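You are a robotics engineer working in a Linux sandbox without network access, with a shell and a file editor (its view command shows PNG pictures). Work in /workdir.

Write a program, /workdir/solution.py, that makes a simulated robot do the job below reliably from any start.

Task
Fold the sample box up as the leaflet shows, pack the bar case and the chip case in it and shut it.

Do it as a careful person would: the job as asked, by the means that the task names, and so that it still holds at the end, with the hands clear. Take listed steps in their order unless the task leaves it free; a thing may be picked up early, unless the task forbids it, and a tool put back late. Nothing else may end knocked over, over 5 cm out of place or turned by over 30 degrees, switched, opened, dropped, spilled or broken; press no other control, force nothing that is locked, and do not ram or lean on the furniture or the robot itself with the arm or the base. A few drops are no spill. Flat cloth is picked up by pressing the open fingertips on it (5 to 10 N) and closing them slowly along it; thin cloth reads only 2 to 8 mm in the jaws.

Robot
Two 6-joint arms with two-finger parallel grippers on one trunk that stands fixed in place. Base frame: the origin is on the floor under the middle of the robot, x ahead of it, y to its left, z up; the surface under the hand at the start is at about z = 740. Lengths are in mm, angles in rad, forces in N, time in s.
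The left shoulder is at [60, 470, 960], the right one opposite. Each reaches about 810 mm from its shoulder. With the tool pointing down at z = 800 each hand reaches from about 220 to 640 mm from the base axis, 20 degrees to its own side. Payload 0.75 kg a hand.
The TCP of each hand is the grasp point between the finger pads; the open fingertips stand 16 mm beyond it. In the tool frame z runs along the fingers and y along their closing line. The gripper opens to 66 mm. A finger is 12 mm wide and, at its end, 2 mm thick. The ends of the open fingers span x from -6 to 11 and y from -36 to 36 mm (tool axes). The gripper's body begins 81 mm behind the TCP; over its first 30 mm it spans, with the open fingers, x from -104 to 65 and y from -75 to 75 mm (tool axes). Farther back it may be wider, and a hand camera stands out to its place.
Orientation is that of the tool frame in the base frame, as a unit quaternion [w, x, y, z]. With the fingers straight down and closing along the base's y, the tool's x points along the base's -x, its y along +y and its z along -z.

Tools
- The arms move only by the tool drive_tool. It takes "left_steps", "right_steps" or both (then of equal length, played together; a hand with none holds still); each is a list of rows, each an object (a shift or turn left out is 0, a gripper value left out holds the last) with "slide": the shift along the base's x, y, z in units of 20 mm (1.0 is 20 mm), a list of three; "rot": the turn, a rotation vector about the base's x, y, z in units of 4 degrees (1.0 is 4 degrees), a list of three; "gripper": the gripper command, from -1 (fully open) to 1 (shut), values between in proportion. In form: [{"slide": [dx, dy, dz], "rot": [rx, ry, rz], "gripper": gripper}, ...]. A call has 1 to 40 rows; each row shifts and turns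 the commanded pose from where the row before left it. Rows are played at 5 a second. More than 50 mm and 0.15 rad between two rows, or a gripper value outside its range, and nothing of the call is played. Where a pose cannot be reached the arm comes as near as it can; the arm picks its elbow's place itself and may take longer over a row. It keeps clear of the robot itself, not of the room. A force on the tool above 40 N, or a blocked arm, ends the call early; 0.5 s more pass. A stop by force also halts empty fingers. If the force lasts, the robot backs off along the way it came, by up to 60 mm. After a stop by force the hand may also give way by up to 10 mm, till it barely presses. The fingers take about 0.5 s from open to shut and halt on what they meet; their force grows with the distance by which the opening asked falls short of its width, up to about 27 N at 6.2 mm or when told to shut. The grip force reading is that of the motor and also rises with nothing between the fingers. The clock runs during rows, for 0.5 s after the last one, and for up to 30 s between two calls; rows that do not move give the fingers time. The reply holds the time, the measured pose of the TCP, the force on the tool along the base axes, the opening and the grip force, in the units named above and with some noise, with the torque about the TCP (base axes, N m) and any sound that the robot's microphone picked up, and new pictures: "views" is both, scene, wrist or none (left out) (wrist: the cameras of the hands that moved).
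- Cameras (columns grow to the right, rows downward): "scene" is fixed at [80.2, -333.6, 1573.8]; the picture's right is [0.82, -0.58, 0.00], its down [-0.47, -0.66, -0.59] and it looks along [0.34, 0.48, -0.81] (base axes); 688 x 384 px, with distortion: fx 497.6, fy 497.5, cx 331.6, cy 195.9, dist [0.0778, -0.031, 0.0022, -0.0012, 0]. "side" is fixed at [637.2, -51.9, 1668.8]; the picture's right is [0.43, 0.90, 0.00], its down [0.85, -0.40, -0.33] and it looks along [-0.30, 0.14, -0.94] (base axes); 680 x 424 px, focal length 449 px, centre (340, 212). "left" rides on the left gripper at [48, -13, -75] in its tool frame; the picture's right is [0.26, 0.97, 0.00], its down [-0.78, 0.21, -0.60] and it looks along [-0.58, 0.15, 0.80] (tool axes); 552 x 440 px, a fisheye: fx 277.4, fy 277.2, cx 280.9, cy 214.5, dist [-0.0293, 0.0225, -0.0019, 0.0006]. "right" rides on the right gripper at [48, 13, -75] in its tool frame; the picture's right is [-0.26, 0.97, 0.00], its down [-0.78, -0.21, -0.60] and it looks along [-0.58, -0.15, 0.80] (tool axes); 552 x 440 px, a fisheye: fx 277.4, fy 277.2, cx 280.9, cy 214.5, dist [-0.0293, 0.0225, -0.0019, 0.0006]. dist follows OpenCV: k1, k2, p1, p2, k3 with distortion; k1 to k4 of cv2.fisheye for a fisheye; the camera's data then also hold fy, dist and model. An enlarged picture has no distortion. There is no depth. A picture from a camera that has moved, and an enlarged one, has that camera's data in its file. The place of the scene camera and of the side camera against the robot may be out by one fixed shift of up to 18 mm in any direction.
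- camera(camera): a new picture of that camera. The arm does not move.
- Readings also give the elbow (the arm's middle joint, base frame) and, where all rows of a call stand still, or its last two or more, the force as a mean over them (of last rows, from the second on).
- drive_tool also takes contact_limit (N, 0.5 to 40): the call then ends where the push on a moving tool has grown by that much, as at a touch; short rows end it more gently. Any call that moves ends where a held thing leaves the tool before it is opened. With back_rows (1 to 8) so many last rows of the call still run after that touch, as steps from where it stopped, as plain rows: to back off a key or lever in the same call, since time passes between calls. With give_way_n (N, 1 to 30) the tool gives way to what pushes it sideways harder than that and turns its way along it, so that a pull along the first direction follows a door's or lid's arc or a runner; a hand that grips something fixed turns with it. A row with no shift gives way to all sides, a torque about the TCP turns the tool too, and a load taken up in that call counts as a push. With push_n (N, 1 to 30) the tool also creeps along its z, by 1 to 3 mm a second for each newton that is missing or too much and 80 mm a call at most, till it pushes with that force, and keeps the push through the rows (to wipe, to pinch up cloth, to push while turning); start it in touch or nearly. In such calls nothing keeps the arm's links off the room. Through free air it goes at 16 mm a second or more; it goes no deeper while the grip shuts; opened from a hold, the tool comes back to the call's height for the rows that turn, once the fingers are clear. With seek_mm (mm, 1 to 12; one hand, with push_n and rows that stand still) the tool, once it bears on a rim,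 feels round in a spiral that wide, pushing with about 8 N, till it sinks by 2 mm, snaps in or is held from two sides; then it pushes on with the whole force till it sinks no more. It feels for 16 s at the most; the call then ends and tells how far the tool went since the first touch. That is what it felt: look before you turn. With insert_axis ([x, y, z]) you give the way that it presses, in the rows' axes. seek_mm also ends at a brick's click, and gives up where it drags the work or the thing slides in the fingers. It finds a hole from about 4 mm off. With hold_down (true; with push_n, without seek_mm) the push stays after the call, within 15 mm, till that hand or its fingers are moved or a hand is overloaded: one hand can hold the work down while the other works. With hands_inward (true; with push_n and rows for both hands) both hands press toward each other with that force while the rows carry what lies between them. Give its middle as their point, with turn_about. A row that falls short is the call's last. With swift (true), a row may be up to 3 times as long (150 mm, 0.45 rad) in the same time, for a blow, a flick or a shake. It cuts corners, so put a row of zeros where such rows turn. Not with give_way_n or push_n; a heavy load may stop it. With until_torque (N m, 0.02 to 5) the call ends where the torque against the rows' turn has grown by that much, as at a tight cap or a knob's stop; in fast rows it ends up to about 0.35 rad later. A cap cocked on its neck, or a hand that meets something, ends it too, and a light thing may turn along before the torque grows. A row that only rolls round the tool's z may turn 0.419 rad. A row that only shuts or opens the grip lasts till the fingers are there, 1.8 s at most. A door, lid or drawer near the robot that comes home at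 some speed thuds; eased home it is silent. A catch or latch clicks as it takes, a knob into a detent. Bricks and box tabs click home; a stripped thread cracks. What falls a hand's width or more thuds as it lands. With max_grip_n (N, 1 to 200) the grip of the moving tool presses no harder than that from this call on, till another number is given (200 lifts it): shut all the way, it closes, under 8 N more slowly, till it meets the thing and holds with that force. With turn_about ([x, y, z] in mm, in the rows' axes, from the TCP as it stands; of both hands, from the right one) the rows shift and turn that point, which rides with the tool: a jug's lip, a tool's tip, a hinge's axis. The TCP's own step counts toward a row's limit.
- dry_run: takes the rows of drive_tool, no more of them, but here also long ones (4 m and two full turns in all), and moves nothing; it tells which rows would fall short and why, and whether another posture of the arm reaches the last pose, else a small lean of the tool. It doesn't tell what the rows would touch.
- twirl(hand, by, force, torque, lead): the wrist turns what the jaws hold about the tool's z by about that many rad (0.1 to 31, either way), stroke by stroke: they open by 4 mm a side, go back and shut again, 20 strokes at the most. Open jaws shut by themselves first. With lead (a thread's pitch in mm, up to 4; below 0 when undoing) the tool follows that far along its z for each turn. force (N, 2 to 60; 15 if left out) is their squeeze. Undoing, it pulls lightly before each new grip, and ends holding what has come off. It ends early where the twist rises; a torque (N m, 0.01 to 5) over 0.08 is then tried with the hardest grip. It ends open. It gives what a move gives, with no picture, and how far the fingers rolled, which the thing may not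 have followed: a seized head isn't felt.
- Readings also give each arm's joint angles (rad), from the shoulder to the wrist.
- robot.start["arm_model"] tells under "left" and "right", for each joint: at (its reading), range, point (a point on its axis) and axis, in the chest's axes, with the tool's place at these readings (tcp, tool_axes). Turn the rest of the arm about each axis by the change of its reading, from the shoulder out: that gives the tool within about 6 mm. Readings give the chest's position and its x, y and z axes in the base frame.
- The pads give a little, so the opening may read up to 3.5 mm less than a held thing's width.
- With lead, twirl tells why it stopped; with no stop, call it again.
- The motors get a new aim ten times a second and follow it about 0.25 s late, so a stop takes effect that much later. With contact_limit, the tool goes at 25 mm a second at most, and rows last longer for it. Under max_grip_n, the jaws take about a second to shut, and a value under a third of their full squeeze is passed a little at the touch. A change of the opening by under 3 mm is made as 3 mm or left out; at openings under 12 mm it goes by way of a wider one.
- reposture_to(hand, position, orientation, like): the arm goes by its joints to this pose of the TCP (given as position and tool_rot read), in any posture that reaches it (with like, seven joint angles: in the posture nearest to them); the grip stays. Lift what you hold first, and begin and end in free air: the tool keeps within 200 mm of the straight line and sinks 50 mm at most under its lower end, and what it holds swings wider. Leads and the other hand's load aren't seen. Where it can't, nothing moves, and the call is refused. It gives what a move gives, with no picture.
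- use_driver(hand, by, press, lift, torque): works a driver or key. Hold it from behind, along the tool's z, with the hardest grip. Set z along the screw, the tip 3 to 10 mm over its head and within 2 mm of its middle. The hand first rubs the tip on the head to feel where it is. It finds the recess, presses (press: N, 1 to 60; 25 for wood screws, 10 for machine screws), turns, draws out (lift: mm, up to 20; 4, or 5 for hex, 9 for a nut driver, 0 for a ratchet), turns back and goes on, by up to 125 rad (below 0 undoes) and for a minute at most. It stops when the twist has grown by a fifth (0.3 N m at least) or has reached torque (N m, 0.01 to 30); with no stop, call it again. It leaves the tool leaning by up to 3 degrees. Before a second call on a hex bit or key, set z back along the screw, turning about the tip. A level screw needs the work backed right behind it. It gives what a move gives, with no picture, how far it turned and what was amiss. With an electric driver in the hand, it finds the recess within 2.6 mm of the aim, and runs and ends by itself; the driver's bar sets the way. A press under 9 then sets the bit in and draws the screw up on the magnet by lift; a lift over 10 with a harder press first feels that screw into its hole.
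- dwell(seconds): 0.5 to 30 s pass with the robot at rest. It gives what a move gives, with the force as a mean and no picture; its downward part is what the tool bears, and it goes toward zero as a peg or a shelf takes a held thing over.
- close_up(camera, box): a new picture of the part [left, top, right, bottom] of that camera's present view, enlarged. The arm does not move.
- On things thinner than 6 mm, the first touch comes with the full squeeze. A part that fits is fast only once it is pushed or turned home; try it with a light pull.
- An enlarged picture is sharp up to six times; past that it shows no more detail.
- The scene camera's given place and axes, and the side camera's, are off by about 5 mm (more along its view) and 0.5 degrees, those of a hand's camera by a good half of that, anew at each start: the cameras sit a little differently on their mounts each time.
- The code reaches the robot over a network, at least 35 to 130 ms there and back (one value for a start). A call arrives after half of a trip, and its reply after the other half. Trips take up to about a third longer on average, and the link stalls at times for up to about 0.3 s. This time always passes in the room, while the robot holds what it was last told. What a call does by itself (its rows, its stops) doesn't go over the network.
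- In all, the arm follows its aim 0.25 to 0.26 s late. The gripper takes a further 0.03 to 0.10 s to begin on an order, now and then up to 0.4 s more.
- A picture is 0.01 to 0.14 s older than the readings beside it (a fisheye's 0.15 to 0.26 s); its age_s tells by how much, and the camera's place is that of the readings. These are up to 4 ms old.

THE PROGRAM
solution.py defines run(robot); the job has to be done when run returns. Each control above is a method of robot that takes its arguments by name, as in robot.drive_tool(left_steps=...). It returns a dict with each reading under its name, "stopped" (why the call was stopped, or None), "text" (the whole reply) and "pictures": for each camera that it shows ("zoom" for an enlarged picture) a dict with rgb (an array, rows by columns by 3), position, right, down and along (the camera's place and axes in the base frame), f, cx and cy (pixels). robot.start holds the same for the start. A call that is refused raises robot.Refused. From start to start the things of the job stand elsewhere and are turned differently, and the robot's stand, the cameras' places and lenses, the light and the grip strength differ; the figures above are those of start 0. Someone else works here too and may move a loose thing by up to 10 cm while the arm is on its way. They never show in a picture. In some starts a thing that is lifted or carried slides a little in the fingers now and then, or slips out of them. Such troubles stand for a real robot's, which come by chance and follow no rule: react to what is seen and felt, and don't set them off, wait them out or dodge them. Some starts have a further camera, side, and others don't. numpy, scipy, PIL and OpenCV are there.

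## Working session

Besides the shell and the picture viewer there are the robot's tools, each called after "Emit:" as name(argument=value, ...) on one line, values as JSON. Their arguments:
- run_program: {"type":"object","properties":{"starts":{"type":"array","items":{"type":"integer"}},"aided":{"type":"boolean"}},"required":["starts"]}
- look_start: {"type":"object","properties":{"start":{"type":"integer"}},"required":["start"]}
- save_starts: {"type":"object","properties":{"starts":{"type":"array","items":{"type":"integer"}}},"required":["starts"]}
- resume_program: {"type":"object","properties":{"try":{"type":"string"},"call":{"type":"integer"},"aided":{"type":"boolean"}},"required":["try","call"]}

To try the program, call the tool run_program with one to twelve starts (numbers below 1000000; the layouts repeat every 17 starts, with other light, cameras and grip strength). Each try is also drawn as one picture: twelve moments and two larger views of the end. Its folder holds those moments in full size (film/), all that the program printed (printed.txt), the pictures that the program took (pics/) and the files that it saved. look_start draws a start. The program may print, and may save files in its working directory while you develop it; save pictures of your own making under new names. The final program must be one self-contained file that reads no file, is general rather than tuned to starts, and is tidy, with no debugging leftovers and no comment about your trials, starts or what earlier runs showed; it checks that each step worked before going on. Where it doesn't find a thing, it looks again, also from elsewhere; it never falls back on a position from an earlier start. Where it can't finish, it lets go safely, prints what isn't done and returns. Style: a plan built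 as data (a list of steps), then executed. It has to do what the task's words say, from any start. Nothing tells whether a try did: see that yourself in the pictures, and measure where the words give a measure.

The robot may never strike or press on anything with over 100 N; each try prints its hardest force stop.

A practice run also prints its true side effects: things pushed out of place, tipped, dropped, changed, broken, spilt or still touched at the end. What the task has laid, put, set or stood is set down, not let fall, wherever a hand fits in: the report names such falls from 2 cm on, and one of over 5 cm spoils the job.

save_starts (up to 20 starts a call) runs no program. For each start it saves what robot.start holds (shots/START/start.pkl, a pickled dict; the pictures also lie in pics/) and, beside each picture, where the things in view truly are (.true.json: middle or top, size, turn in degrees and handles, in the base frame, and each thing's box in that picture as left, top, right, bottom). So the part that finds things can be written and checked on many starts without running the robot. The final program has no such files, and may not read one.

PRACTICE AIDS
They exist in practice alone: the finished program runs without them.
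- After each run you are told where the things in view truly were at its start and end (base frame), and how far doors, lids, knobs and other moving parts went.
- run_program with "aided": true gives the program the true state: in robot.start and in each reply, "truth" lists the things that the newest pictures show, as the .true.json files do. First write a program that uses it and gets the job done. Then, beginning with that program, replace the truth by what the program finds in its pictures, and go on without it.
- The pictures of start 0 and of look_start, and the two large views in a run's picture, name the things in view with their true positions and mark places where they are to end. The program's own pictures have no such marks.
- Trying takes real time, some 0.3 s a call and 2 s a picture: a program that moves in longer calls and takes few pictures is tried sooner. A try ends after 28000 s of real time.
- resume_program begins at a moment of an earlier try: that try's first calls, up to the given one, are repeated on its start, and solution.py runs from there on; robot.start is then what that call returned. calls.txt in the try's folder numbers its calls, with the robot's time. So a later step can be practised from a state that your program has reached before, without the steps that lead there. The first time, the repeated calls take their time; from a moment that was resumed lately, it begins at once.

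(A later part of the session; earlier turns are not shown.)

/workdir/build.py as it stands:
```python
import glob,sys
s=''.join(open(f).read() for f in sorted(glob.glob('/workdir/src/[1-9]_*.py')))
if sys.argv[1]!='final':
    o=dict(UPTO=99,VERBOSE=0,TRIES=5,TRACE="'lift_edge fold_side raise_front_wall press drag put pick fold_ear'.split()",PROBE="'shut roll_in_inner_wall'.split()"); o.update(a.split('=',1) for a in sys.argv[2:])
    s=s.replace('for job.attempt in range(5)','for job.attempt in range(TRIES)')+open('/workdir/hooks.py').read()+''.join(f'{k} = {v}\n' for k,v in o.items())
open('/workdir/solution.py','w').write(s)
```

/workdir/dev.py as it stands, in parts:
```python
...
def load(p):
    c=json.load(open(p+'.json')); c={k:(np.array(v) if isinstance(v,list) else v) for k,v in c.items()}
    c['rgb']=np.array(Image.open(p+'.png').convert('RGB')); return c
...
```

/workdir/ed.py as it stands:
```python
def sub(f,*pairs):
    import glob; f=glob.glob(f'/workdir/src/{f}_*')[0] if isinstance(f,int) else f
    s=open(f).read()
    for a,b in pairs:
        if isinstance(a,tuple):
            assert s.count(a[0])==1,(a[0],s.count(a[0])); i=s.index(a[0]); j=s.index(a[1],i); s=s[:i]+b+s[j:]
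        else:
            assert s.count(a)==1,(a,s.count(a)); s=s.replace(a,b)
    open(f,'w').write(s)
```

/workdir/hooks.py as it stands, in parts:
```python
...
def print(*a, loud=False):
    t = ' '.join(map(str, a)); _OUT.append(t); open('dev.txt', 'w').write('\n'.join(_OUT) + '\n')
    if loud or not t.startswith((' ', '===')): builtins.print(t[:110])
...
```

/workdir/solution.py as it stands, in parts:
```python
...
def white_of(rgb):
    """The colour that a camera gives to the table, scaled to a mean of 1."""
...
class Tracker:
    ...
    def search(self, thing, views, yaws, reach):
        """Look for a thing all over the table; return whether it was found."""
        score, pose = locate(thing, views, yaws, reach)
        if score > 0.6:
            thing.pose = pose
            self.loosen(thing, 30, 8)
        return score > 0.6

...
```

View /workdir/a.png

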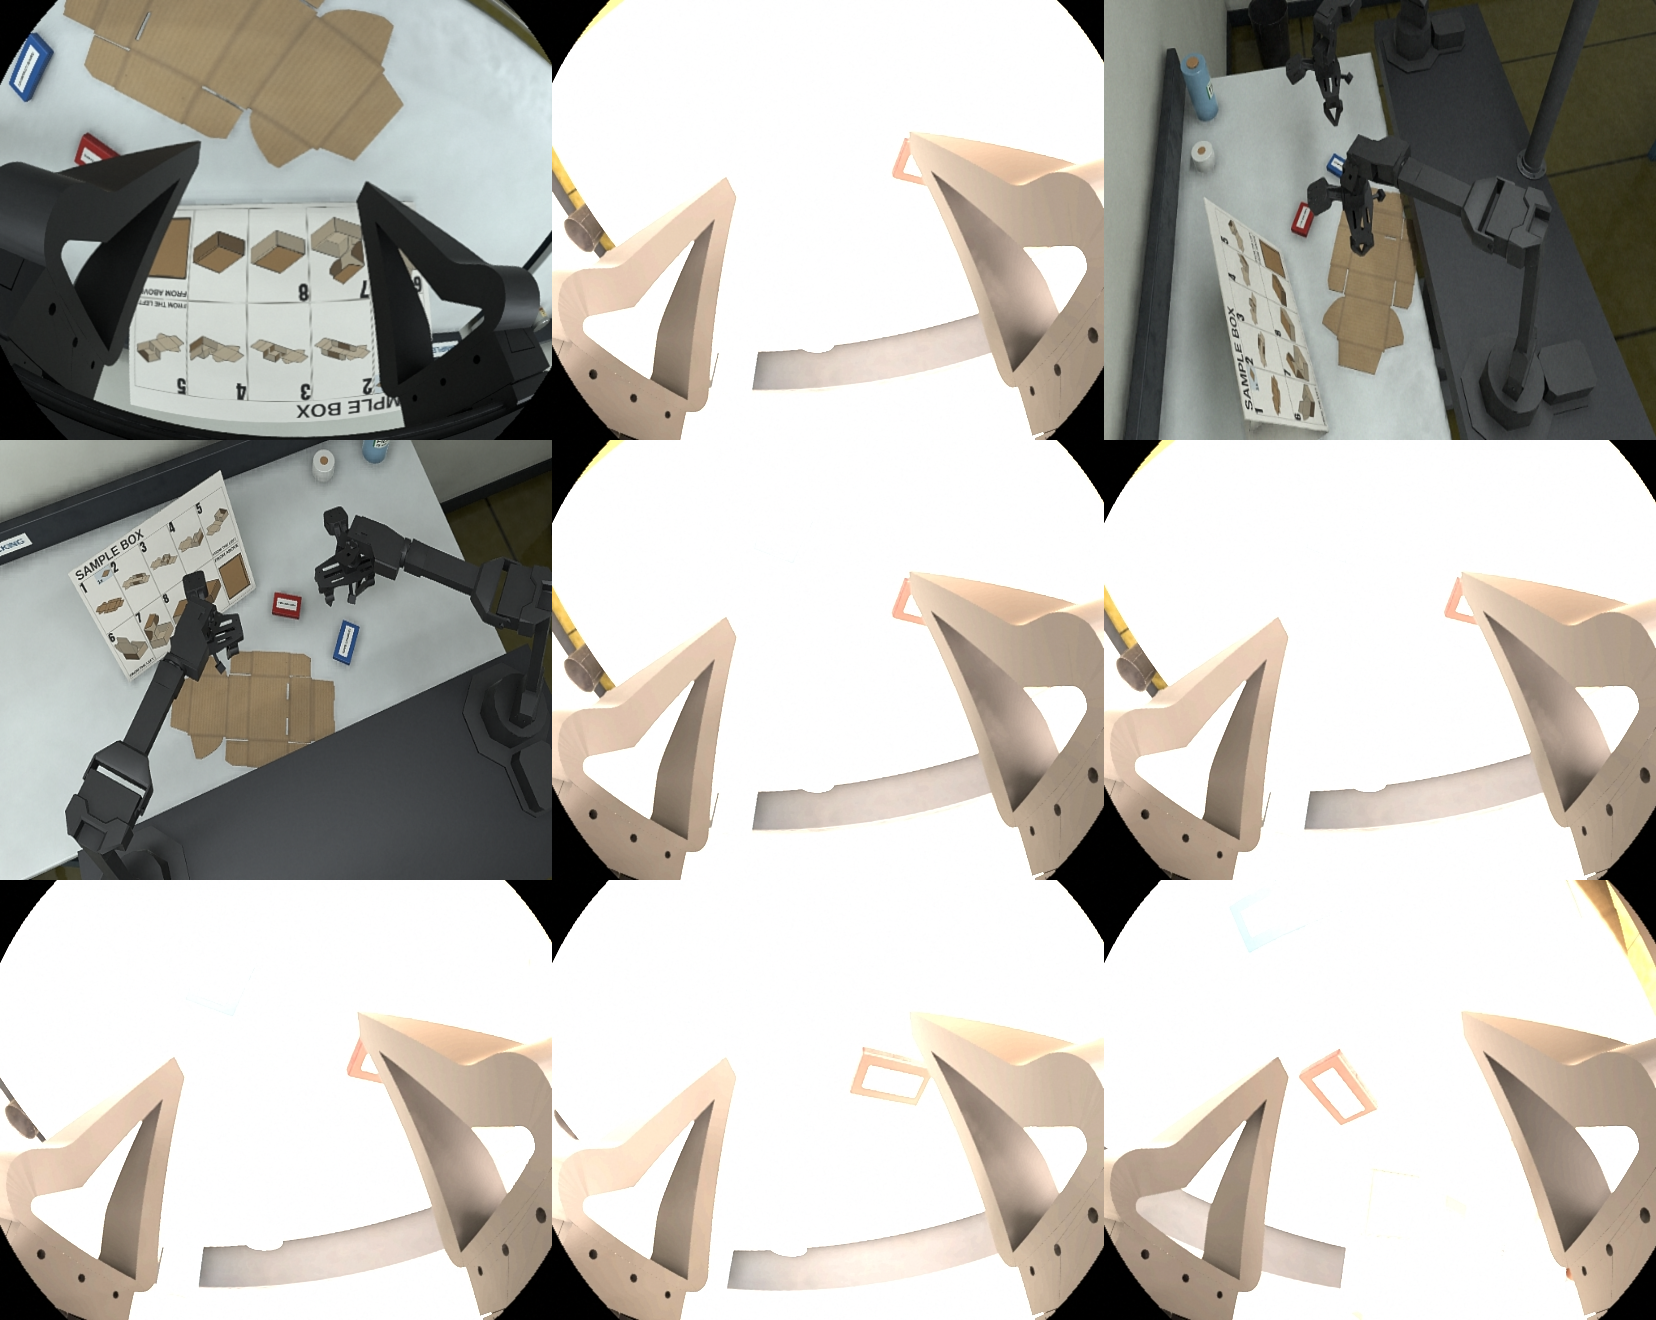

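```bash
cd /workdir; cat runs/079_start92/printed.txt; grep -n -i -B12 -A6 "short\|out of reach" runs/079_start92/dev.txt | cut -c1-260 | head -150; grep -h "fell short" runs/07[6-9]*/printed.txt | sort | uniq -c
```

```text
bring the blank between the hands: stopped in row 3 (right hand): the force on the tool passed its limit at 40
fold in the near back ear: a hand fell short
fold in the near back ear: a hand fell short
fold in the near wing: a hand fell short
74-    [230]l lift_edge:13 e[-1.7  6.2  0.6] F[ 6  0 13] w54.3/13.2
75-    [231]l lift_edge:15 e[-0.1  2.2  0.4] F[-3  6  5] w66.0/0.1
76-    [232]l lift_edge:16 e[-2.9  1.9 -3.5] F[-2  3 -4] w66.0/0.1
77-  [233]l sam 111/0 mv[-3.1  1.5  1.5] d[7.8 1.3 1. ] fs=13/13 nbe=-14/-13 nfe=-14/-13
78-    [234]l fold_side:12 e[-1.4  1.7 -1.1] F[-12  12   1] w66.0/0.0
79-    [235]l fold_side:13 e[0.5 0.2 0.9] F[ 3 -3  3] w66.0/0.0
80-    [236]l fold_side:15 e[5.2 1.1 0.4] F[ 10 -10  -2] w66.0/0.1
81-    [237]l fold_side:16 e[4.2 2.8 4.6] F[ 16 -10   4] w66.0/0.5
82-    [239]l fold_side:18 e[-0.7 -0.3 -5.1] F[-1  1 -5] w66.0/0.0
83-  [240]l sam 108/0 mv[-4.4  2.3  2.1] d[8.4 1.5 0.1] fs=86/86 fbe=-2/-5 ffe=-5/-5 nbe=-14/-13 nfe=-19/-13
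84-=== 7 fold up the far side | call 241 t 395
85-  [244]l sam 133/0 mv[-2.7  2.5  0.3] d[5.8 4.1 0.3] fbe=-5/-5 ffe=-5/-5 nbe=-13/-13 nfe=-19/-13
86:   ![246] left hand out of reach, approached as far as the arm can: row 1 (row 1: joint 6 at its end (1 is at the shoulder); short
87:fold in the near back ear: a hand fell short
88-    [248]l let_go:11 e[ -0.1   6.5 -15.8] F[-1  2 -5] w66.0/0.0
89-    [251]l let_go:13 e[  0.1   5.1 -14.9] F[ 0  1 -4] w66.0/0.0
90-    [252]l withdraw:5 e[  2.1   4.3 -11.6] F[ 6 -5  1] w66.0/0.1
91-  [255]l sam 202/0 mv[ 0.3 -2.5 -0.3] d[7.  2.6 1. ] fbe=-4/-5 ffe=-5/-5 nbe=-13/-13 nfe=-19/-13
92-  [256]r sam 123/0 mv[-0.7  1.8  0.1] d[6.3 4.4 1.1] fbe=-2/-5 ffe=-4/-5 nbe=-13/-13 nfe=-19/-13
93-  [257]l sam 202/0 mv[ 0.8 -2.1 -0.1] d[7.1 2.3 1. ] fbe=-4/-5 ffe=-5/-5 nfe=-19/-13
94-  [258]r sam 122/0 mv[-0.8  2.   0.1] d[6.2 4.3 1.1] fbe=-2/-5 ffe=-4/-5 nfe=-19/-13
95-  [260]r sam 111/0 mv[-0.7 -1.8 -0.3] d[5.5 2.6 0.9] fbe=-2/-5 ffe=-5/-5 nfe=-13/-13
96-    [265]r press:7 e[-0.6 -1.8  0.9] F[10  2 22] w55.5/0.0
97-  [267]l sam 118/0 mv[-0.4  2.3  0.2] d[5.1 4.8 1.1] fbe=-5/-5 ffe=-5/-5 nfe=-13/-13
98:   ![269] left hand out of reach, approached as far as the arm can: row 1 (row 1: joint 6 at its end (1 is at the shoulder); short
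99:fold in the near back ear: a hand fell short
100-  [278]l sam 210/0 mv[-0.4 -2.2 -0.4] d[7.7 2.6 0.7] fbe=-5/-5 ffe=-5/-5 nbe=-13/-13 nfe=-14/-13
101-  [279]r sam 122/0 mv[-0.9  1.9 -0. ] d[6.9 4.5 0.6] fbe=-2/-5 ffe=-4/-5 nbe=-13/-13 nfe=-14/-13
102-  [280]l sam 211/0 mv[ 0.8 -2.3  0. ] d[7.6 2.2 0.6] fbe=-5/-5 ffe=-5/-5 nfe=-14/-13
103-  [281]r sam 121/0 mv[-0.8  2.2  0. ] d[6.8 4.4 0.7] fbe=-2/-5 ffe=-4/-5 nfe=-14/-13
104-  [283]r sam 115/0 mv[-0.3 -2.3 -0.4] d[6.5 2.  0.3] fbe=-2/-5 ffe=-5/-5 nfe=-13/-13
105-    [288]r press:7 e[-3.2 -1.2  0.3] F[-8 -7 24] w57.0/3.3
--
169-    [429]l lift_edge:11 e[-1.8  1.5  0. ] F[-5  6 16] w60.9/0.0
170-    [430]l lift_edge:12 e[-1.7  1.8 -0.2] F[-2  8 11] w54.9/10.0
171-    [431]l lift_edge:13 e[ 0.4 -4.1 -2.7] F[-3  8  5] w45.9/0.0
172-    [432]l lift_edge:15 e[ 0.4 -1.  -0.9] F[ 5 -7 -5] w65.7/0.2
173-    [433]l lift_edge:16 e[ 1.3 -0.9  0.8] F[ 5 -8 -4] w65.7/0.1
174-  [434]l sam 63/0 mv[0.5 0.  0. ] d[8.1 5.3 0.9] f=10/10
175-  [446]l sam 183/0 mv[-0.1 -0.2  0. ] d[8.2 2.7 1. ] bw=44/45
176-=== 15 raise the back wall | call 447 t 810
177-  [449]l sam 191/0 mv[0.1 0.2 0. ] d[8.3 2.9 1. ] bw=44/45 lid=6
178-  [463]l sam 111/0 mv[-1.1  1.1  0.3] d[8.2 4.  0.3] fw=94/90 fw=94/94
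179-=== 16 fold in the far wing | call 464 t 855
180-  [466]l sam 180/0 mv[ 0.3 -0.8  0.2] d[8.6 3.2 0.5] bw=43/45 lid=1/-1
181:   ![468] left hand out of reach, approached as far as the arm can: row 5 (row 5: the arm would meet the robot's body; short by 9.
182:fold in the near wing: a hand fell short
183-  [477]l sam 85/0 mv[-1.4 -0.6 -0.9] d[6.1 4.6 0.7] bw=42/44 nw=7/0
184-  [478]r sam 87/0 mv[ 0.5 -1.1  0.3] d[6.7 3.5 0.9] fw=90/90 bw=40/44 nw=7/0
185-    [485]r press:7 e[-0.7 -1.   1.8] F[ 0  1 17] w55.5/0.1
186-  [487]l sam 179/0 mv[2.2 0.3 0.1] d[8.2 2.9 1.3] bw=41/43 lid=1/-1 nw=1/0
187-  [501]l sam 225/0 mv[ 0.   1.  -0.4] d[8.2 3.9 0.8] f=-8/-12 nw=92/96
188-=== 17 fold in the near wing | call 502 t 948
      2 fold in the near back ear: a hand fell short
      1 fold in the near wing: a hand fell short
      4 pack the chip case: a hand fell short
```

```bash
cd /workdir; cat hooks.py | head -150; for d in runs/07[5-9]*; do echo "$d: $(grep -v '^===' $d/printed.txt | grep ':' | grep -v '^ ' | cut -c1-110 | tr '\n' '|')"; done | grep -v ': $' | cut -c1-400
```

```text
# ================================================================ DEV HOOKS
import pickle, glob, sys
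np.set_printoptions(precision=1, suppress=True, linewidth=200)
import builtins
_OUT = []
def print(*a, loud=False):
    t = ' '.join(map(str, a)); _OUT.append(t); open('dev.txt', 'w').write('\n'.join(_OUT) + '\n')
    if loud or not t.startswith((' ', '===')): builtins.print(t[:110])
TRUTH = {}; LOG = []; STATES = {}; N = [0]; SHOWN = {}
def _short(k): return ''.join(w[0] for w in k.split()) if k != 'lid' else k
def _true_angles(job):
    out = {}
    for k, v in TRUTH.items():
        if 'now' in v:
            far, near = ('right', 'left') if job.box.mirror > 0 else ('left', 'right')
            out[k.replace('sample box ', '').replace(far, 'far').replace(near, 'near').replace('lid wing', 'wing').replace('lid flap', 'flap')] = v['now']
    return out
_call = Rig.call
def call(self, name, **k):
    r = _call(self, name, **k); N[0] += 1
    if r.get('pictures'):
        TRUTH.clear(); TRUTH.update({t['name']: t for t in r.get('truth', [])})
    for l in r['text'].split('\n'):
        if l.startswith('heard') or 'out of reach' in l: print(f'   ![{N[0]}]', l[:120])
    if r.get('stopped'): print(f'   STOP[{N[0]}]', r['stopped'][:100])
    return r
Rig.call = call
_update = Tracker.update; _fit = fit; LAST = [None]
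def fit(*a, **k):
    LAST.append(_fit(*a, **k)); return LAST[-1]
def update(self, thing, side, view, wide=False, og=()):
    before = dict(n=N[0], side=side, name=thing.name, pose=thing.pose.copy(), mirror=thing.mirror, angles=dict(thing.angles), doubts=dict(thing.doubts), errors=self.errors[side].copy(),
                  seat=self.eyes[side].seat, told=self.eyes[side].told, white=view.white, cov=self.covariance.copy(), truth=dict(TRUTH), wide=wide, ta=_true_angles(JOB[0]))
    LAST.clear(); r = _update(self, thing, side, view, wide, og); f = max(LAST, key=lambda x: x.found - 2 * x.against + 25 * (x is LAST[0])); t = TRUTH.get(thing.name); LOG.append(dict(before, fit=tuple(f), ok=r))
    ta = _true_angles(JOB[0]); txt = ''
    if thing is JOB[0].box:
        for k, v in thing.angles.items():
            tv = ta.get(k)
            if thing.doubts[k] > 5 or tv is not None and abs(v - tv - SHOWN.get(k, 0)) > 3.5:
                txt += f' {_short(k)}={v:.0f}' + ('' if tv is None else f'/{tv:.0f}'); SHOWN[k] = 0 if tv is None else v - tv
    d = '' if not t else np.r_[thing.pose[:2] - t['centre'][:2], (thing.pose[2] - t['yaw'] + 90) % 180 - 90]
    if VERBOSE or not r or txt: print(f'  [{N[0]}]{side[0]} {thing.name[:3]} {f.found}/{f.against} mv{f.change[:3]} d{d}{txt}' + ('' if r else ' BAD'))
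    return r
Tracker.update = update
_locate = locate
def locate(thing, views, *a, **k):
    r = _locate(thing, views, *a, **k)
    if (len(views) > 1 or a[1] < 20) and (VERBOSE or r[0] < .3): print(f'  [{N[0]}] locate {thing.name} {r[0]:.2f} {r[1]}')
    return r
JOB = [None]; PREV = {}
def probe(tag=''):
    job = JOB[0]; job.rig.picture('side' if 'side' in job.tracker.whites else 'scene'); b = TRUTH.get('sample box', {}); ta = _true_angles(job)
    txt = ' '.join(f'{_short(k)}={v:.0f}' for k, v in sorted(ta.items()) if abs(v - PREV.get(k, 0)) > 1.5 and not PREV.update({k: v}))
    print(f'      {tag} box', *[int(x) for x in b.get('centre', [])], b.get('yaw'), b.get('tilt'), txt)
_work = Hand.work
def work(self, *poses, **k):
    f = sys._getframe(1)
    while f.f_code.co_name in ('go', 'travel', 'rise', 'jaws', 'settle', 'back_off', '<listcomp>'): f = f.f_back
    try: _work(self, *poses, **k)
    finally:
        name = f.f_code.co_name; Q = JOB[0].box.in_room()[1]; e = -self.miss()[0] @ Q
        if name in TRACE or name in PROBE or norm(e) > 12:
            print(f'    [{N[0]}]{self.side[0]} {name}:{f.f_lineno - f.f_code.co_firstlineno} e{e} F{(self.rig.reply[self.side + "_wrist_force"] @ Q).round().astype(int)} w{self.width}/{self.rig.reply[self.side + "_grip_force"]}')
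        if name in PROBE and (name == 'shut' and f.f_lineno - f.f_code.co_firstlineno > 21 or sys._getframe(1).f_code.co_name not in ('go', 'rise') and name != 'shut'): probe()
Hand.work = work
_play = Rig.play
def play(self, plans, *a):
    _play(self, plans, *a)
    if len(plans) > 1:
        Q = JOB[0].box.in_room()[1]
        for h in plans: print(f'    [{N[0]}]{h.side[0]} both e{-h.miss()[0] @ Q} F{(self.reply[h.side + "_wrist_force"] @ Q).round().astype(int)}')
        if PROBE: probe()
Rig.play = play
def _key(r): return (*r['left_position'], *r['right_position'], *r['left_joint angles'])
def mark(job, number):
    job.rig.wait(.5); robot, reply = job.rig.robot, job.rig.reply; job.rig.robot = job.rig.reply = None
    def flat(o): return {k: v for k, v in o.__dict__.items() if k not in ('rig', 'hand', 'things', 'eyes', 'hands', 'arm', 'own')}
    S = dict(v2=1, number=number, n=N[0], holding=job.holding and tuple(job.holding), clicks=job.rig.clicks, model=MODEL[0], tracker=flat(job.tracker), hands={s: flat(h) for s, h in job.rig.hands.items()},
             eyes={s: flat(e) for s, e in job.tracker.eyes.items()}, things=[{k: getattr(t, k) for k in ('pose', 'mirror', 'angles', 'doubts')} for t in job.tracker.things])
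    job.rig.robot, job.rig.reply = robot, reply; STATES[_key(reply)] = pickle.dumps(S)
    pickle.dump(STATES, open('state.pkl', 'wb')); pickle.dump((LOG, MODEL[0]), open('log.pkl', 'wb'))
    print(f'=== {number} {PLAN[number].title} | call {N[0]} t {reply["time_s"]:.0f}')
MODEL = [None]
def run(robot):
    first = 0; S = None
    if robot.start['time_s'] > 0:
        for f in sorted(glob.glob('/workdir/runs/*/state.pkl'))[::-1]:
            A = pickle.load(open(f, 'rb')); k = min(A, key=lambda k: np.abs(np.subtract(k, _key(robot.start))).max())
            if np.abs(np.subtract(k, _key(robot.start))).max() < .6: S = pickle.loads(A[k]); break
        robot.start.update(S['model']); robot.start['pictures'] = pickle.load(open('/workdir/shots/0/start.pkl', 'rb'))['pictures']
    MODEL[0] = {k: robot.start[k] for k in ('arm_model', 'chest position')}
    job = JOB[0] = Job(robot)
    if S:
        first = S['number'] + 1 + (S['number'] >= 5 and 'v2' not in S); N[0] = S['n']; job.holding = S['holding'] and Hold(*S['holding']); job.rig.clicks = S['clicks']; job.tracker.__dict__.update(S['tracker'])
        for s in HANDS: job.rig.hands[s].__dict__.update(S['hands'][s]); job.rig.hands[s].picked_at = None; job.tracker.eyes[s].__dict__.update(S['eyes'][s])
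        for t, d in zip(job.tracker.things, S['things']): t.__dict__.update(d)
        job.packed = first > 19
    if 'BEFORE' in globals(): exec(BEFORE)
    try:
        for number in range(first, min(UPTO + 1, len(PLAN))):
            if not carry_out(job, PLAN[number]):
                print('Not done:', PLAN[number].title); return
            mark(job, number)
            if number == 4: print('   errors', *[job.tracker.errors[s] * 1000 for s in HANDS])
    finally:
        pickle.dump((LOG, MODEL[0]), open('log.pkl', 'wb'))
runs/075_start60: roll in the inner wall: the front wall stands at 52 degrees|
runs/076_start55: seat the tabs: the tabs have not clicked home|
runs/077_start71: bring the blank between the hands: stopped in row 3 (left hand): the force on the tool passed its limit at 45 |
runs/077_start72: set the bar case aside: the bar case is not as it was|pack the chip case: stopped in row 6 (right hand): the held thing left the tool|
runs/077_start75: set the chip case aside: the chip case is not as it was|
runs/077_start76: raise the back wall: stopped in row 9 (left hand): the force on the tool passed its limit at 40 N (the reading|
runs/077_start78: set the bar case aside: the bar case is not as it was|
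runs/077_start79: pack the chip case: the chip case is not as it was|pack the chip case: a hand fell short|pack the chip case: a hand fell short|pack the chip case: a hand fell short|pack the chip case: a hand fell short|Not done: pack the chip case|
runs/077_start83: raise the back wall: stopped in row 7 (right hand): the force on the tool passed its limit at 40 N (the readin|
runs/078_start100: raise the back wall: stopped in row 1 (left hand): the force on the tool passed its limit at 40 N (the reading|
runs/078_start73: set the bar case aside: the bar case is not as it was|
runs/078_start86: pack the bar case: the bar case is not as it was|
runs/078_start88: bring the blank between the hands: stopped in row 5 (left hand): the force on the tool passed its limit at 40 |
runs/078_start94: set the bar case aside: stopped in row 6 (right hand): the held thing left the tool|
runs/079_start117: fold up the near side: stopped in row 8 (right hand): the force on the tool passed its limit at 40 N (the read|
runs/079_start87: raise the front wall: stopped in row 2 (right hand): the force on the tool passed its limit at 40 N (the readi|
runs/079_start92: bring the blank between the hands: stopped in row 3 (right hand): the force on the tool passed its limit at 40|fold in the near back ear: a hand fell short|fold in the near back ear: a hand fell short|fold in the near wing: a hand fell short|
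runs/079_start93: Traceback (most recent call last):|IndexError: index -1 is out of bounds for axis 0 with size 0|
runs/079_start96: set the chip case aside: the chip case is not as it was|
```

```bash
cd /workdir; grep -h "out of reach" runs/07[5-9]*/dev.txt | cut -c1-200; grep -n "short by" runs/079_start92/calls.txt | cut -c1-300 | head; python3 - <<'E'
import pickle,glob,numpy as np
for f in sorted(glob.glob('runs/07[7-9]*/state.pkl')):
    A=pickle.load(open(f,'rb')); S={}
    for v in A.values():
        s=pickle.loads(v); S[s['number']]=s['things'][0]
    print(f[5:-10], S[0]['mirror'], *[f"{k}:{S[k]['pose'].round().astype(int).tolist()}" for k in (5,6,7,9,11,15,17,20) if k in S])
E
```

```text
   ![454] right hand out of reach, approached as far as the arm can: row 18 (row 18: the arm would meet the robot's body; short by
   ![475] right hand out of reach, approached as far as the arm can: row 19 (row 19: the arm would meet the robot's body; short by
   ![496] right hand out of reach, approached as far as the arm can: row 19 (row 19: the arm would meet the robot's body; short by
   ![517] right hand out of reach, approached as far as the arm can: row 19 (row 19: the arm would meet the robot's body; short by
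   ![246] left hand out of reach, approached as far as the arm can: row 1 (row 1: joint 6 at its end (1 is at the shoulder); short
   ![269] left hand out of reach, approached as far as the arm can: row 1 (row 1: joint 6 at its end (1 is at the shoulder); short
   ![468] left hand out of reach, approached as far as the arm can: row 5 (row 5: the arm would meet the robot's body; short by 9.
077_start68 1 5:[382, 4, -2] 6:[365, 0, -2] 7:[360, -1, 0] 9:[359, 0, 0] 11:[359, -1, 0] 15:[361, -13, 0] 17:[362, -12, -1] 20:[363, -1, -1]
077_start69 1 5:[379, 3, 3] 6:[365, -2, 3] 7:[359, -1, 5] 9:[360, -2, 5] 11:[360, -2, 6] 15:[363, -6, 6] 17:[360, -5, 6] 20:[359, -7, 6]
077_start70 1 5:[383, 0, -4] 6:[365, -1, -4] 7:[357, 1, -1] 9:[357, 2, -1] 11:[357, 1, 0] 15:[359, -8, 1] 17:[359, -7, 0] 20:[358, -13, 0]
077_start71 1 5:[378, 1, 2] 6:[361, -3, 1] 7:[358, 0, 3] 9:[357, 1, 3] 11:[357, -3, 3] 15:[358, -10, 4] 17:[357, -10, 4] 20:[362, 4, 4]
077_start72 1 5:[382, 3, 1] 6:[364, -1, 1] 7:[358, -1, 4] 9:[359, 1, 4] 11:[359, -2, 4] 15:[362, -6, 4] 17:[359, -7, 4] 20:[360, -13, 3]
077_start74 1 5:[383, 7, 3] 6:[362, 0, 3] 7:[357, 0, 5] 9:[357, 1, 5] 11:[357, 1, 5] 15:[362, -1, 5] 17:[361, 1, 5] 20:[362, -4, 4]
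077_start75 1 5:[381, 4, 3] 6:[361, -2, 3] 7:[356, -1, 5] 9:[356, -2, 5] 11:[357, -2, 5] 15:[362, -6, 5] 17:[362, -4, 5] 20:[361, -6, 4]
077_start76 1 5:[383, 2, 1] 6:[364, -2, 0] 7:[360, -2, 2] 9:[360, -1, 2] 11:[360, -3, 2] 15:[360, -4, 3] 17:[359, -4, 3] 20:[358, -12, 2]
077_start77 1 5:[381, 1, 0] 6:[363, -1, 0] 7:[359, -3, 1] 9:[360, 0, 1] 11:[359, -3, 1] 15:[364, -11, 1] 17:[361, -11, 1] 20:[362, -14, 1]
077_start78 1 5:[378, 7, -2] 6:[368, 1, -2] 7:[362, 4, 1] 9:[363, 5, 1] 11:[363, 4, 1] 15:[364, 1, 2] 17:[363, 3, 2] 20:[362, 1, 1]
077_start79 1 5:[377, 12, 2] 6:[365, 0, 2] 7:[355, 0, 5] 9:[356, 0, 5] 11:[357, -3, 5] 15:[364, -12, 5] 17:[364, -12, 4]
077_start83 -1 5:[381, -3, -3] 6:[359, 3, -3] 7:[354, 0, -6] 9:[354, 0, -5] 11:[354, 1, -5] 15:[362, 2, -6] 17:[362, 1, -6] 20:[361, 7, -5]
078_start100 -1 5:[388, -2, -2] 6:[366, 0, -2] 7:[363, -1, -4] 9:[363, -2, -4] 11:[366, 0, -4] 15:[365, 13, -4] 17:[364, 13, -4] 20:[361, 14, -3]
078_start73 1 5:[383, 6, 4] 6:[363, -1, 3] 7:[360, 1, 6] 9:[360, 2, 5] 11:[360, 0, 6] 15:[362, -7, 5] 17:[362, -7, 5] 20:[361, -10, 4]
078_start80 1 5:[384, -2, 0] 6:[362, -2, -1] 7:[360, -2, 1] 9:[360, -1, 0] 11:[361, -4, 0] 15:[362, -16, 0] 17:[361, -16, 0] 20:[363, 3, -1]
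078_start81 1 5:[392, -10, -2] 6:[363, -2, -3] 7:[358, -1, -1] 9:[358, 0, -1] 11:[358, -1, -1] 15:[357, -7, -1] 17:[355, -7, -1] 20:[354, -12, -1]
078_start82 1 5:[383, 5, 0] 6:[363, -2, -1] 7:[358, -1, 2] 9:[357, 0, 2] 11:[356, -3, 2] 15:[363, -9, 2] 17:[363, -8, 2] 20:[361, -13, 1]
078_start84 1 5:[382, 6, 1] 6:[360, -1, 1] 7:[354, 0, 3] 9:[355, 1, 3] 11:[355, 1, 3] 15:[357, -4, 3] 17:[357, -1, 3] 20:[356, -5, 3]
078_start85 1 5:[383, 4, 0] 6:[361, -1, -1] 7:[356, -1, 2] 9:[356, 0, 2] 11:[356, -1, 2] 15:[353, -12, 2] 17:[354, -10, 2] 20:[352, -12, 2]
078_start86 1 5:[379, 0, 2] 6:[362, -3, 2] 7:[358, -4, 4] 9:[357, -2, 4] 11:[356, -4, 4] 15:[361, -11, 4] 17:[359, -12, 3] 20:[359, -14, 3]
078_start88 1 5:[379, 5, 1] 6:[362, -2, 1] 7:[358, -2, 3] 9:[358, -1, 3] 11:[357, -2, 3] 15:[359, -8, 2] 17:[358, -8, 2] 20:[357, -14, 2]
078_start94 1 5:[378, 3, 3] 6:[364, -1, 2] 7:[358, 0, 4] 9:[357, 1, 5] 11:[356, 0, 5] 15:[359, -6, 6] 17:[359, -3, 6] 20:[359, -10, 5]
079_start117 -1 5:[388, -1, -3] 6:[366, 2, -3] 7:[362, -1, -6] 9:[362, -3, -6] 11:[362, 0, -6] 15:[365, 9, -6] 17:[364, 9, -6] 20:[363, 15, -5]
079_start87 1 5:[392, -3, -4] 6:[364, -2, -5] 7:[357, 2, -2] 9:[356, 2, -2] 11:[356, 1, -2] 15:[352, -5, -1] 17:[351, -4, -1] 20:[352, -9, -1]
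079_start89 1 5:[384, 6, 4] 6:[358, -3, 3] 7:[356, -2, 4] 9:[355, 0, 4] 11:[355, -4, 4] 15:[357, -10, 4] 17:[352, -9, 3] 20:[359, -1, 1]
079_start91 1 5:[380, 3, 3] 6:[368, 0, 3] 7:[362, 2, 5] 9:[364, 3, 5] 11:[363, 0, 5] 15:[364, -2, 5] 17:[362, -1, 5] 20:[363, -7, 4]
079_start92 1 5:[379, 3, 4] 6:[359, -4, 4] 7:[352, -2, 7] 9:[350, 1, 6] 11:[348, 0, 7] 15:[349, -2, 7] 17:[349, -4, 6] 20:[347, -10, 6]
079_start95 1 5:[379, 7, -2] 6:[362, -2, -2] 7:[356, -2, 1] 9:[355, 0, 1] 11:[356, -2, 1] 15:[360, -10, 1] 17:[361, -9, 1] 20:[360, -13, 1]
079_start96 1 5:[378, 6, 2] 6:[366, -1, 2] 7:[360, 1, 4] 9:[361, 0, 4] 11:[360, 2, 5] 15:[361, -3, 5] 17:[360, -1, 5] 20:[360, -8, 5]
```

```bash
cd /workdir; PYTHONPATH=. python3 - <<'E'
from ed import sub
sub(3,("""    light = pixels.mean(1)
    pixels = pixels[(light > np.percentile(light, 70)) & (pixels.max(1) < 252)]
""","""    light, unclipped = pixels.mean(1), pixels.max(1) < 252
    pixels = pixels[unclipped & (light >= min(np.percentile(light, 70), np.percentile(light[unclipped], 90)))]
"""))
sub(6,("else (358, 14, 10)","else (360, 10, 10)"))
E
python3 build.py final; cat > w.py <<'E'
import glob,numpy as np,cv2,re
from solution import white_of
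def old(rgb):
    pixels = cv2.GaussianBlur(rgb.astype(np.float32), (0, 0), 1.5).reshape(-1, 3) + 2
    light = pixels.mean(1)
    pixels = pixels[(light > np.percentile(light, 70)) & (pixels.max(1) < 252)]
    if not len(pixels): return np.ones(3)
    warmth = np.log(pixels[:, 0] / pixels[:, 2])
    white = np.median(pixels[np.abs(warmth - np.percentile(warmth, 30)) < 0.06], 0)
    return white / white.mean()
seen=set()
for d in glob.glob('shots/*')+glob.glob('runs/*'):
    s=int(re.search(r'(\d+)$',d)[1])
    for f in glob.glob(d+'/pics/000_*.png'):
        k=(s,f.split('_')[-1])
        if k in seen: continue
        seen.add(k); im=cv2.imread(f)[...,::-1]; a,b=old(im),white_of(im)
        if np.abs(a-b).max()>.004 or np.abs(b-1).max()>.09: print(k,a.round(3),b.round(3))
E
python3 w.py
```

```text
(15, 'side.png') [0.896 1.02  1.084] [0.896 1.02  1.084]
(93, 'right.png') [1. 1. 1.] [1.048 0.996 0.956]
(55, 'scene.png') [0.838 1.049 1.114] [0.838 1.049 1.114]
(85, 'scene.png') [1.056 1.04  0.903] [1.056 1.04  0.903]
```

Emit:
run_program(starts=[105,110,300,301,302,303,304,305,306,307,308,310], aided=false)

```text
start 105: the program ran to its end; ended at 992 s after 515 calls; force stops 0; side effects: none; picture: runs/082_start105/film.png
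truly, at the start (base frame, mm): sample box middle [309.0, 235.0, 741.0], turned 37.0 degrees; bar case middle [381.0, -103.0, 748.0], turned -110.0 degrees; sample box inside top [308.0, 237.0, 743.0], turned 37.0 degrees; chip case middle [494.0, 5.0, 748.0], turned 81.0 degrees; sample box right back ear middle [339.0, 362.0, 741.0], turned to 0.0 degrees (shut 90.0, open 0.0); sample box right lid wing middle [277.0, 423.0, 741.0], turned to 0.0 degrees (shut 90.0, open 0.0); sample box right side middle [389.0, 296.0, 741.0], turned to -0.0 degrees (shut 90.0, open 0.0); sample box left front ear middle [278.0, 109.0, 741.0], turned to -0.0 degrees (shut 90.0, open 0.0); sample box back wall middle [257.0, 304.0, 741.0], turned to -0.0 degrees (shut 90.0, open 0.0); sample box lid middle [209.0, 368.0, 741.0], turned to -0.0 degrees (shut 90.0, open 0.0); sample box right front ear middle [439.0, 230.0, 741.0], turned to -0.0 degrees (shut 90.0, open 0.0); sample box inner wall middle [399.0, 115.0, 741.0], turned to -0.0 degrees (shut 90.0, open 0.0); sample box wall top middle [380.0, 141.0, 741.0], turned to -0.0 degrees (shut 90.0, open 0.0); sample box lid flap middle [163.0, 429.0, 741.0], turned to -0.0 degrees (shut 90.0, open 0.0); sample box front wall middle [360.0, 167.0, 741.0], turned to -0.0 degrees (shut 90.0, open 0.0); sample box left side middle [228.0, 175.0, 741.0], turned to -0.0 degrees (shut 90.0, open 0.0)
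truly, at the end (base frame, mm): sample box middle [349.0, -19.0, 741.0], turned 4.0 degrees; bar case middle [348.0, -16.0, 751.0], turned 5.0 degrees; sample box inside top [349.0, -17.0, 743.0], turned 4.0 degrees; chip case middle [351.0, -13.0, 767.0], turned -175.0 degrees; sample box wall top middle [353.0, -72.0, 799.0], turned to 94.6 degrees (shut 90.0, open 0.0); sample box left front ear middle [311.0, -75.0, 771.0], turned to 89.6 degrees (shut 90.0, open 0.0); sample box front wall middle [353.0, -75.0, 771.0], turned to 89.5 degrees (shut 90.0, open 0.0); sample box inner wall middle [353.0, -68.0, 770.0], turned to 84.7 degrees (shut 90.0, open 0.0); sample box lid flap middle [353.0, -64.0, 771.0], turned to 85.7 degrees (shut 90.0, open 0.0); sample box right front ear middle [395.0, -69.0, 770.0], turned to 89.6 degrees (shut 90.0, open 0.0); sample box back wall middle [345.0, 39.0, 771.0], turned to 88.0 degrees (shut 90.0, open 0.0); sample box right back ear middle [388.0, 38.0, 770.0], turned to 89.7 degrees (shut 90.0, open 0.0); sample box left back ear middle [303.0, 32.0, 771.0], turned to 89.5 degrees (shut 90.0, open 0.0); sample box lid middle [349.0, -12.0, 798.0], turned to 94.1 degrees (shut 90.0, open 0.0); sample box left lid wing middle [284.0, -18.0, 778.0], turned to 95.9 degrees (shut 90.0, open 0.0); sample box left side middle [278.0, -24.0, 771.0], turned to 89.9 degrees (shut 90.0, open 0.0)
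truly, parts that move: sample box right back ear turns from 90 (shut) to 0 (open) degrees: 0 at the start, -15.5 to 153.8 on the way, 89.7 at the end; sample box right lid wing turns from 90 (shut) to 0 (open) degrees: 0 at the start, 0 to 157.8 on the way, 93.5 at the end; sample box right side turns from 90 (shut) to 0 (open) degrees: -0 at the start, -0 to 143.8 on the way, 90 at the end; sample box left front ear turns from 90 (shut) to 0 (open) degrees: -0 at the start, -27.8 to 152.4 on the way, 89.6 at the end; sample box back wall turns from 90 (shut) to 0 (open) degrees: -0 at the start, -1.1 to 90.5 on the way, 88 at the end; sample box lid turns from 90 (shut) to 0 (open) degrees: -0 at the start, -3.2 to 94.1 on the way, 94.1 at the end; sample box right front ear turns from 90 (shut) to 0 (open) degrees: -0 at the start, -15.2 to 153.7 on the way, 89.6 at the end; sample box inner wall turns from 90 (shut) to 0 (open) degrees: -0 at the start, -0 to 106.6 on the way, 84.7 at the end
set the bar case aside: stopped in row 2 (right hand): the held thing left the tool
The box is folded, packed and shut.

start 110: the program ran to its end; ended at 983 s after 530 calls; force stops 0; side effects: none; picture: runs/082_start110/film.png
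truly, at the start (base frame, mm): sample box middle [306.0, 80.0, 741.0], turned -22.0 degrees; bar case middle [371.0, -176.0, 748.0], turned 140.0 degrees; sample box inside top [307.0, 81.0, 743.0], turned -22.0 degrees; chip case middle [514.0, -49.0, 748.0], turned -119.0 degrees; sample box back wall middle [338.0, 159.0, 741.0], turned to -0.0 degrees (shut 90.0, open 0.0); sample box right back ear middle [430.0, 119.0, 741.0], turned to 0.0 degrees (shut 90.0, open 0.0); sample box lid middle [368.0, 234.0, 741.0], turned to -0.0 degrees (shut 90.0, open 0.0); sample box right lid wing middle [450.0, 204.0, 741.0], turned to 0.0 degrees (shut 90.0, open 0.0); sample box right side middle [399.0, 42.0, 741.0], turned to -0.0 degrees (shut 90.0, open 0.0); sample box right front ear middle [368.0, -35.0, 741.0], turned to -0.0 degrees (shut 90.0, open 0.0); sample box lid flap middle [396.0, 304.0, 741.0], turned to -0.0 degrees (shut 90.0, open 0.0); sample box left lid wing middle [288.0, 269.0, 741.0], turned to 0.0 degrees (shut 90.0, open 0.0); sample box left back ear middle [244.0, 194.0, 741.0], turned to 0.0 degrees (shut 90.0, open 0.0); sample box inner wall middle [250.0, -60.0, 741.0], turned to -0.0 degrees (shut 90.0, open 0.0); sample box wall top middle [262.0, -30.0, 741.0], turned to -0.0 degrees (shut 90.0, open 0.0); sample box left side middle [213.0, 117.0, 741.0], turned to -0.0 degrees (shut 90.0, open 0.0)
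truly, at the end (base frame, mm): sample box middle [362.0, -6.0, 741.0], turned 1.0 degrees; bar case middle [360.0, -4.0, 751.0], turned -179.0 degrees; sample box inside top [362.0, -4.0, 743.0], turned 1.0 degrees; chip case middle [359.0, -8.0, 767.0], turned 1.0 degrees; sample box wall top middle [362.0, -59.0, 799.0], turned to 94.8 degrees (shut 90.0, open 0.0); sample box front wall middle [362.0, -63.0, 771.0], turned to 89.5 degrees (shut 90.0, open 0.0); sample box left front ear middle [320.0, -60.0, 771.0], turned to 89.6 degrees (shut 90.0, open 0.0); sample box inner wall middle [362.0, -56.0, 770.0], turned to 84.5 degrees (shut 90.0, open 0.0); sample box lid flap middle [362.0, -51.0, 772.0], turned to 86.0 degrees (shut 90.0, open 0.0); sample box back wall middle [361.0, 52.0, 771.0], turned to 87.9 degrees (shut 90.0, open 0.0); sample box right front ear middle [404.0, -59.0, 771.0], turned to 89.6 degrees (shut 90.0, open 0.0); sample box left back ear middle [319.0, 47.0, 771.0], turned to 89.5 degrees (shut 90.0, open 0.0); sample box right back ear middle [403.0, 48.0, 771.0], turned to 89.6 degrees (shut 90.0, open 0.0); leaflet middle [634.0, 246.0, 873.0], turned -77.0 degrees; sample box lid middle [361.0, 1.0, 798.0], turned to 93.8 degrees (shut 90.0, open 0.0); sample box left lid wing middle [296.0, -2.0, 778.0], turned to 95.2 degrees (shut 90.0, open 0.0)
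truly, parts that move: sample box back wall turns from 90 (shut) to 0 (open) degrees: -0 at the start, -1.9 to 90.4 on the way, 87.9 at the end; sample box right back ear turns from 90 (shut) to 0 (open) degrees: 0 at the start, -18.1 to 153.4 on the way, 89.6 at the end; sample box lid turns from 90 (shut) to 0 (open) degrees: -0 at the start, -0.6 to 93.8 on the way, 93.8 at the end; sample box right lid wing turns from 90 (shut) to 0 (open) degrees: 0 at the start, 0 to 158.3 on the way, 94 at the end; sample box right side turns from 90 (shut) to 0 (open) degrees: -0 at the start, -0 to 144.7 on the way, 89.9 at the end; sample box right front ear turns from 90 (shut) to 0 (open) degrees: -0 at the start, -17.9 to 154 on the way, 89.6 at the end; sample box lid flap turns from 90 (shut) to 0 (open) degrees: -0 at the start, -9.1 to 141.6 on the way, 86 at the end; sample box left lid wing turns from 90 (shut) to 0 (open) degrees: 0 at the start, 0 to 160.5 on the way, 95.2 at the end
set the chip case aside: the chip case is not as it was
The box is folded, packed and shut.

start 300: the program ran to its end; ended at 944 s after 506 calls; force stops 0; side effects: none; picture: runs/082_start300/film.png
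truly, at the start (base frame, mm): sample box middle [429.0, 132.0, 741.0], turned 14.0 degrees; bar case middle [560.0, -153.0, 748.0], turned 158.0 degrees; sample box inside top [429.0, 134.0, 743.0], turned 14.0 degrees; chip case middle [363.0, -133.0, 748.0], turned 108.0 degrees; sample box left front ear middle [352.0, 28.0, 741.0], turned to -0.0 degrees (shut 90.0, open 0.0); sample box left side middle [331.0, 108.0, 741.0], turned to -0.0 degrees (shut 90.0, open 0.0); sample box inner wall middle [466.0, -13.0, 741.0], turned to -0.0 degrees (shut 90.0, open 0.0); sample box left back ear middle [312.0, 188.0, 741.0], turned to 0.0 degrees (shut 90.0, open 0.0); sample box wall top middle [458.0, 18.0, 741.0], turned to -0.0 degrees (shut 90.0, open 0.0); sample box front wall middle [450.0, 49.0, 741.0], turned to -0.0 degrees (shut 90.0, open 0.0); sample box back wall middle [408.0, 216.0, 741.0], turned to -0.0 degrees (shut 90.0, open 0.0); sample box left lid wing middle [304.0, 275.0, 741.0], turned to 0.0 degrees (shut 90.0, open 0.0); sample box lid middle [389.0, 294.0, 741.0], turned to -0.0 degrees (shut 90.0, open 0.0); sample box right side middle [527.0, 157.0, 741.0], turned to -0.0 degrees (shut 90.0, open 0.0); sample box right front ear middle [547.0, 77.0, 741.0], turned to -0.0 degrees (shut 90.0, open 0.0); sample box right back ear middle [506.0, 237.0, 741.0], turned to 0.0 degrees (shut 90.0, open 0.0)
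truly, at the end (base frame, mm): sample box middle [362.0, -9.0, 741.0], turned 4.0 degrees; bar case middle [362.0, -9.0, 751.0], turned 6.0 degrees; sample box inside top [362.0, -8.0, 743.0], turned 4.0 degrees; chip case middle [361.0, -10.0, 767.0], turned -174.0 degrees; sample box wall top middle [366.0, -63.0, 799.0], turned to 93.4 degrees (shut 90.0, open 0.0); sample box left front ear middle [324.0, -66.0, 771.0], turned to 89.6 degrees (shut 90.0, open 0.0); sample box front wall middle [366.0, -66.0, 771.0], turned to 89.5 degrees (shut 90.0, open 0.0); sample box inner wall middle [366.0, -59.0, 770.0], turned to 85.9 degrees (shut 90.0, open 0.0); sample box lid flap middle [365.0, -54.0, 769.0], turned to 84.2 degrees (shut 90.0, open 0.0); sample box right front ear middle [408.0, -60.0, 771.0], turned to 89.6 degrees (shut 90.0, open 0.0); sample box back wall middle [358.0, 48.0, 771.0], turned to 88.1 degrees (shut 90.0, open 0.0); sample box left back ear middle [316.0, 41.0, 771.0], turned to 89.5 degrees (shut 90.0, open 0.0); sample box right back ear middle [400.0, 47.0, 771.0], turned to 89.5 degrees (shut 90.0, open 0.0); sample box lid middle [362.0, -2.0, 796.0], turned to 95.5 degrees (shut 90.0, open 0.0); sample box left side middle [291.0, -14.0, 771.0], turned to 89.9 degrees (shut 90.0, open 0.0); sample box left lid wing middle [296.0, -8.0, 776.0], turned to 93.6 degrees (shut 90.0, open 0.0)
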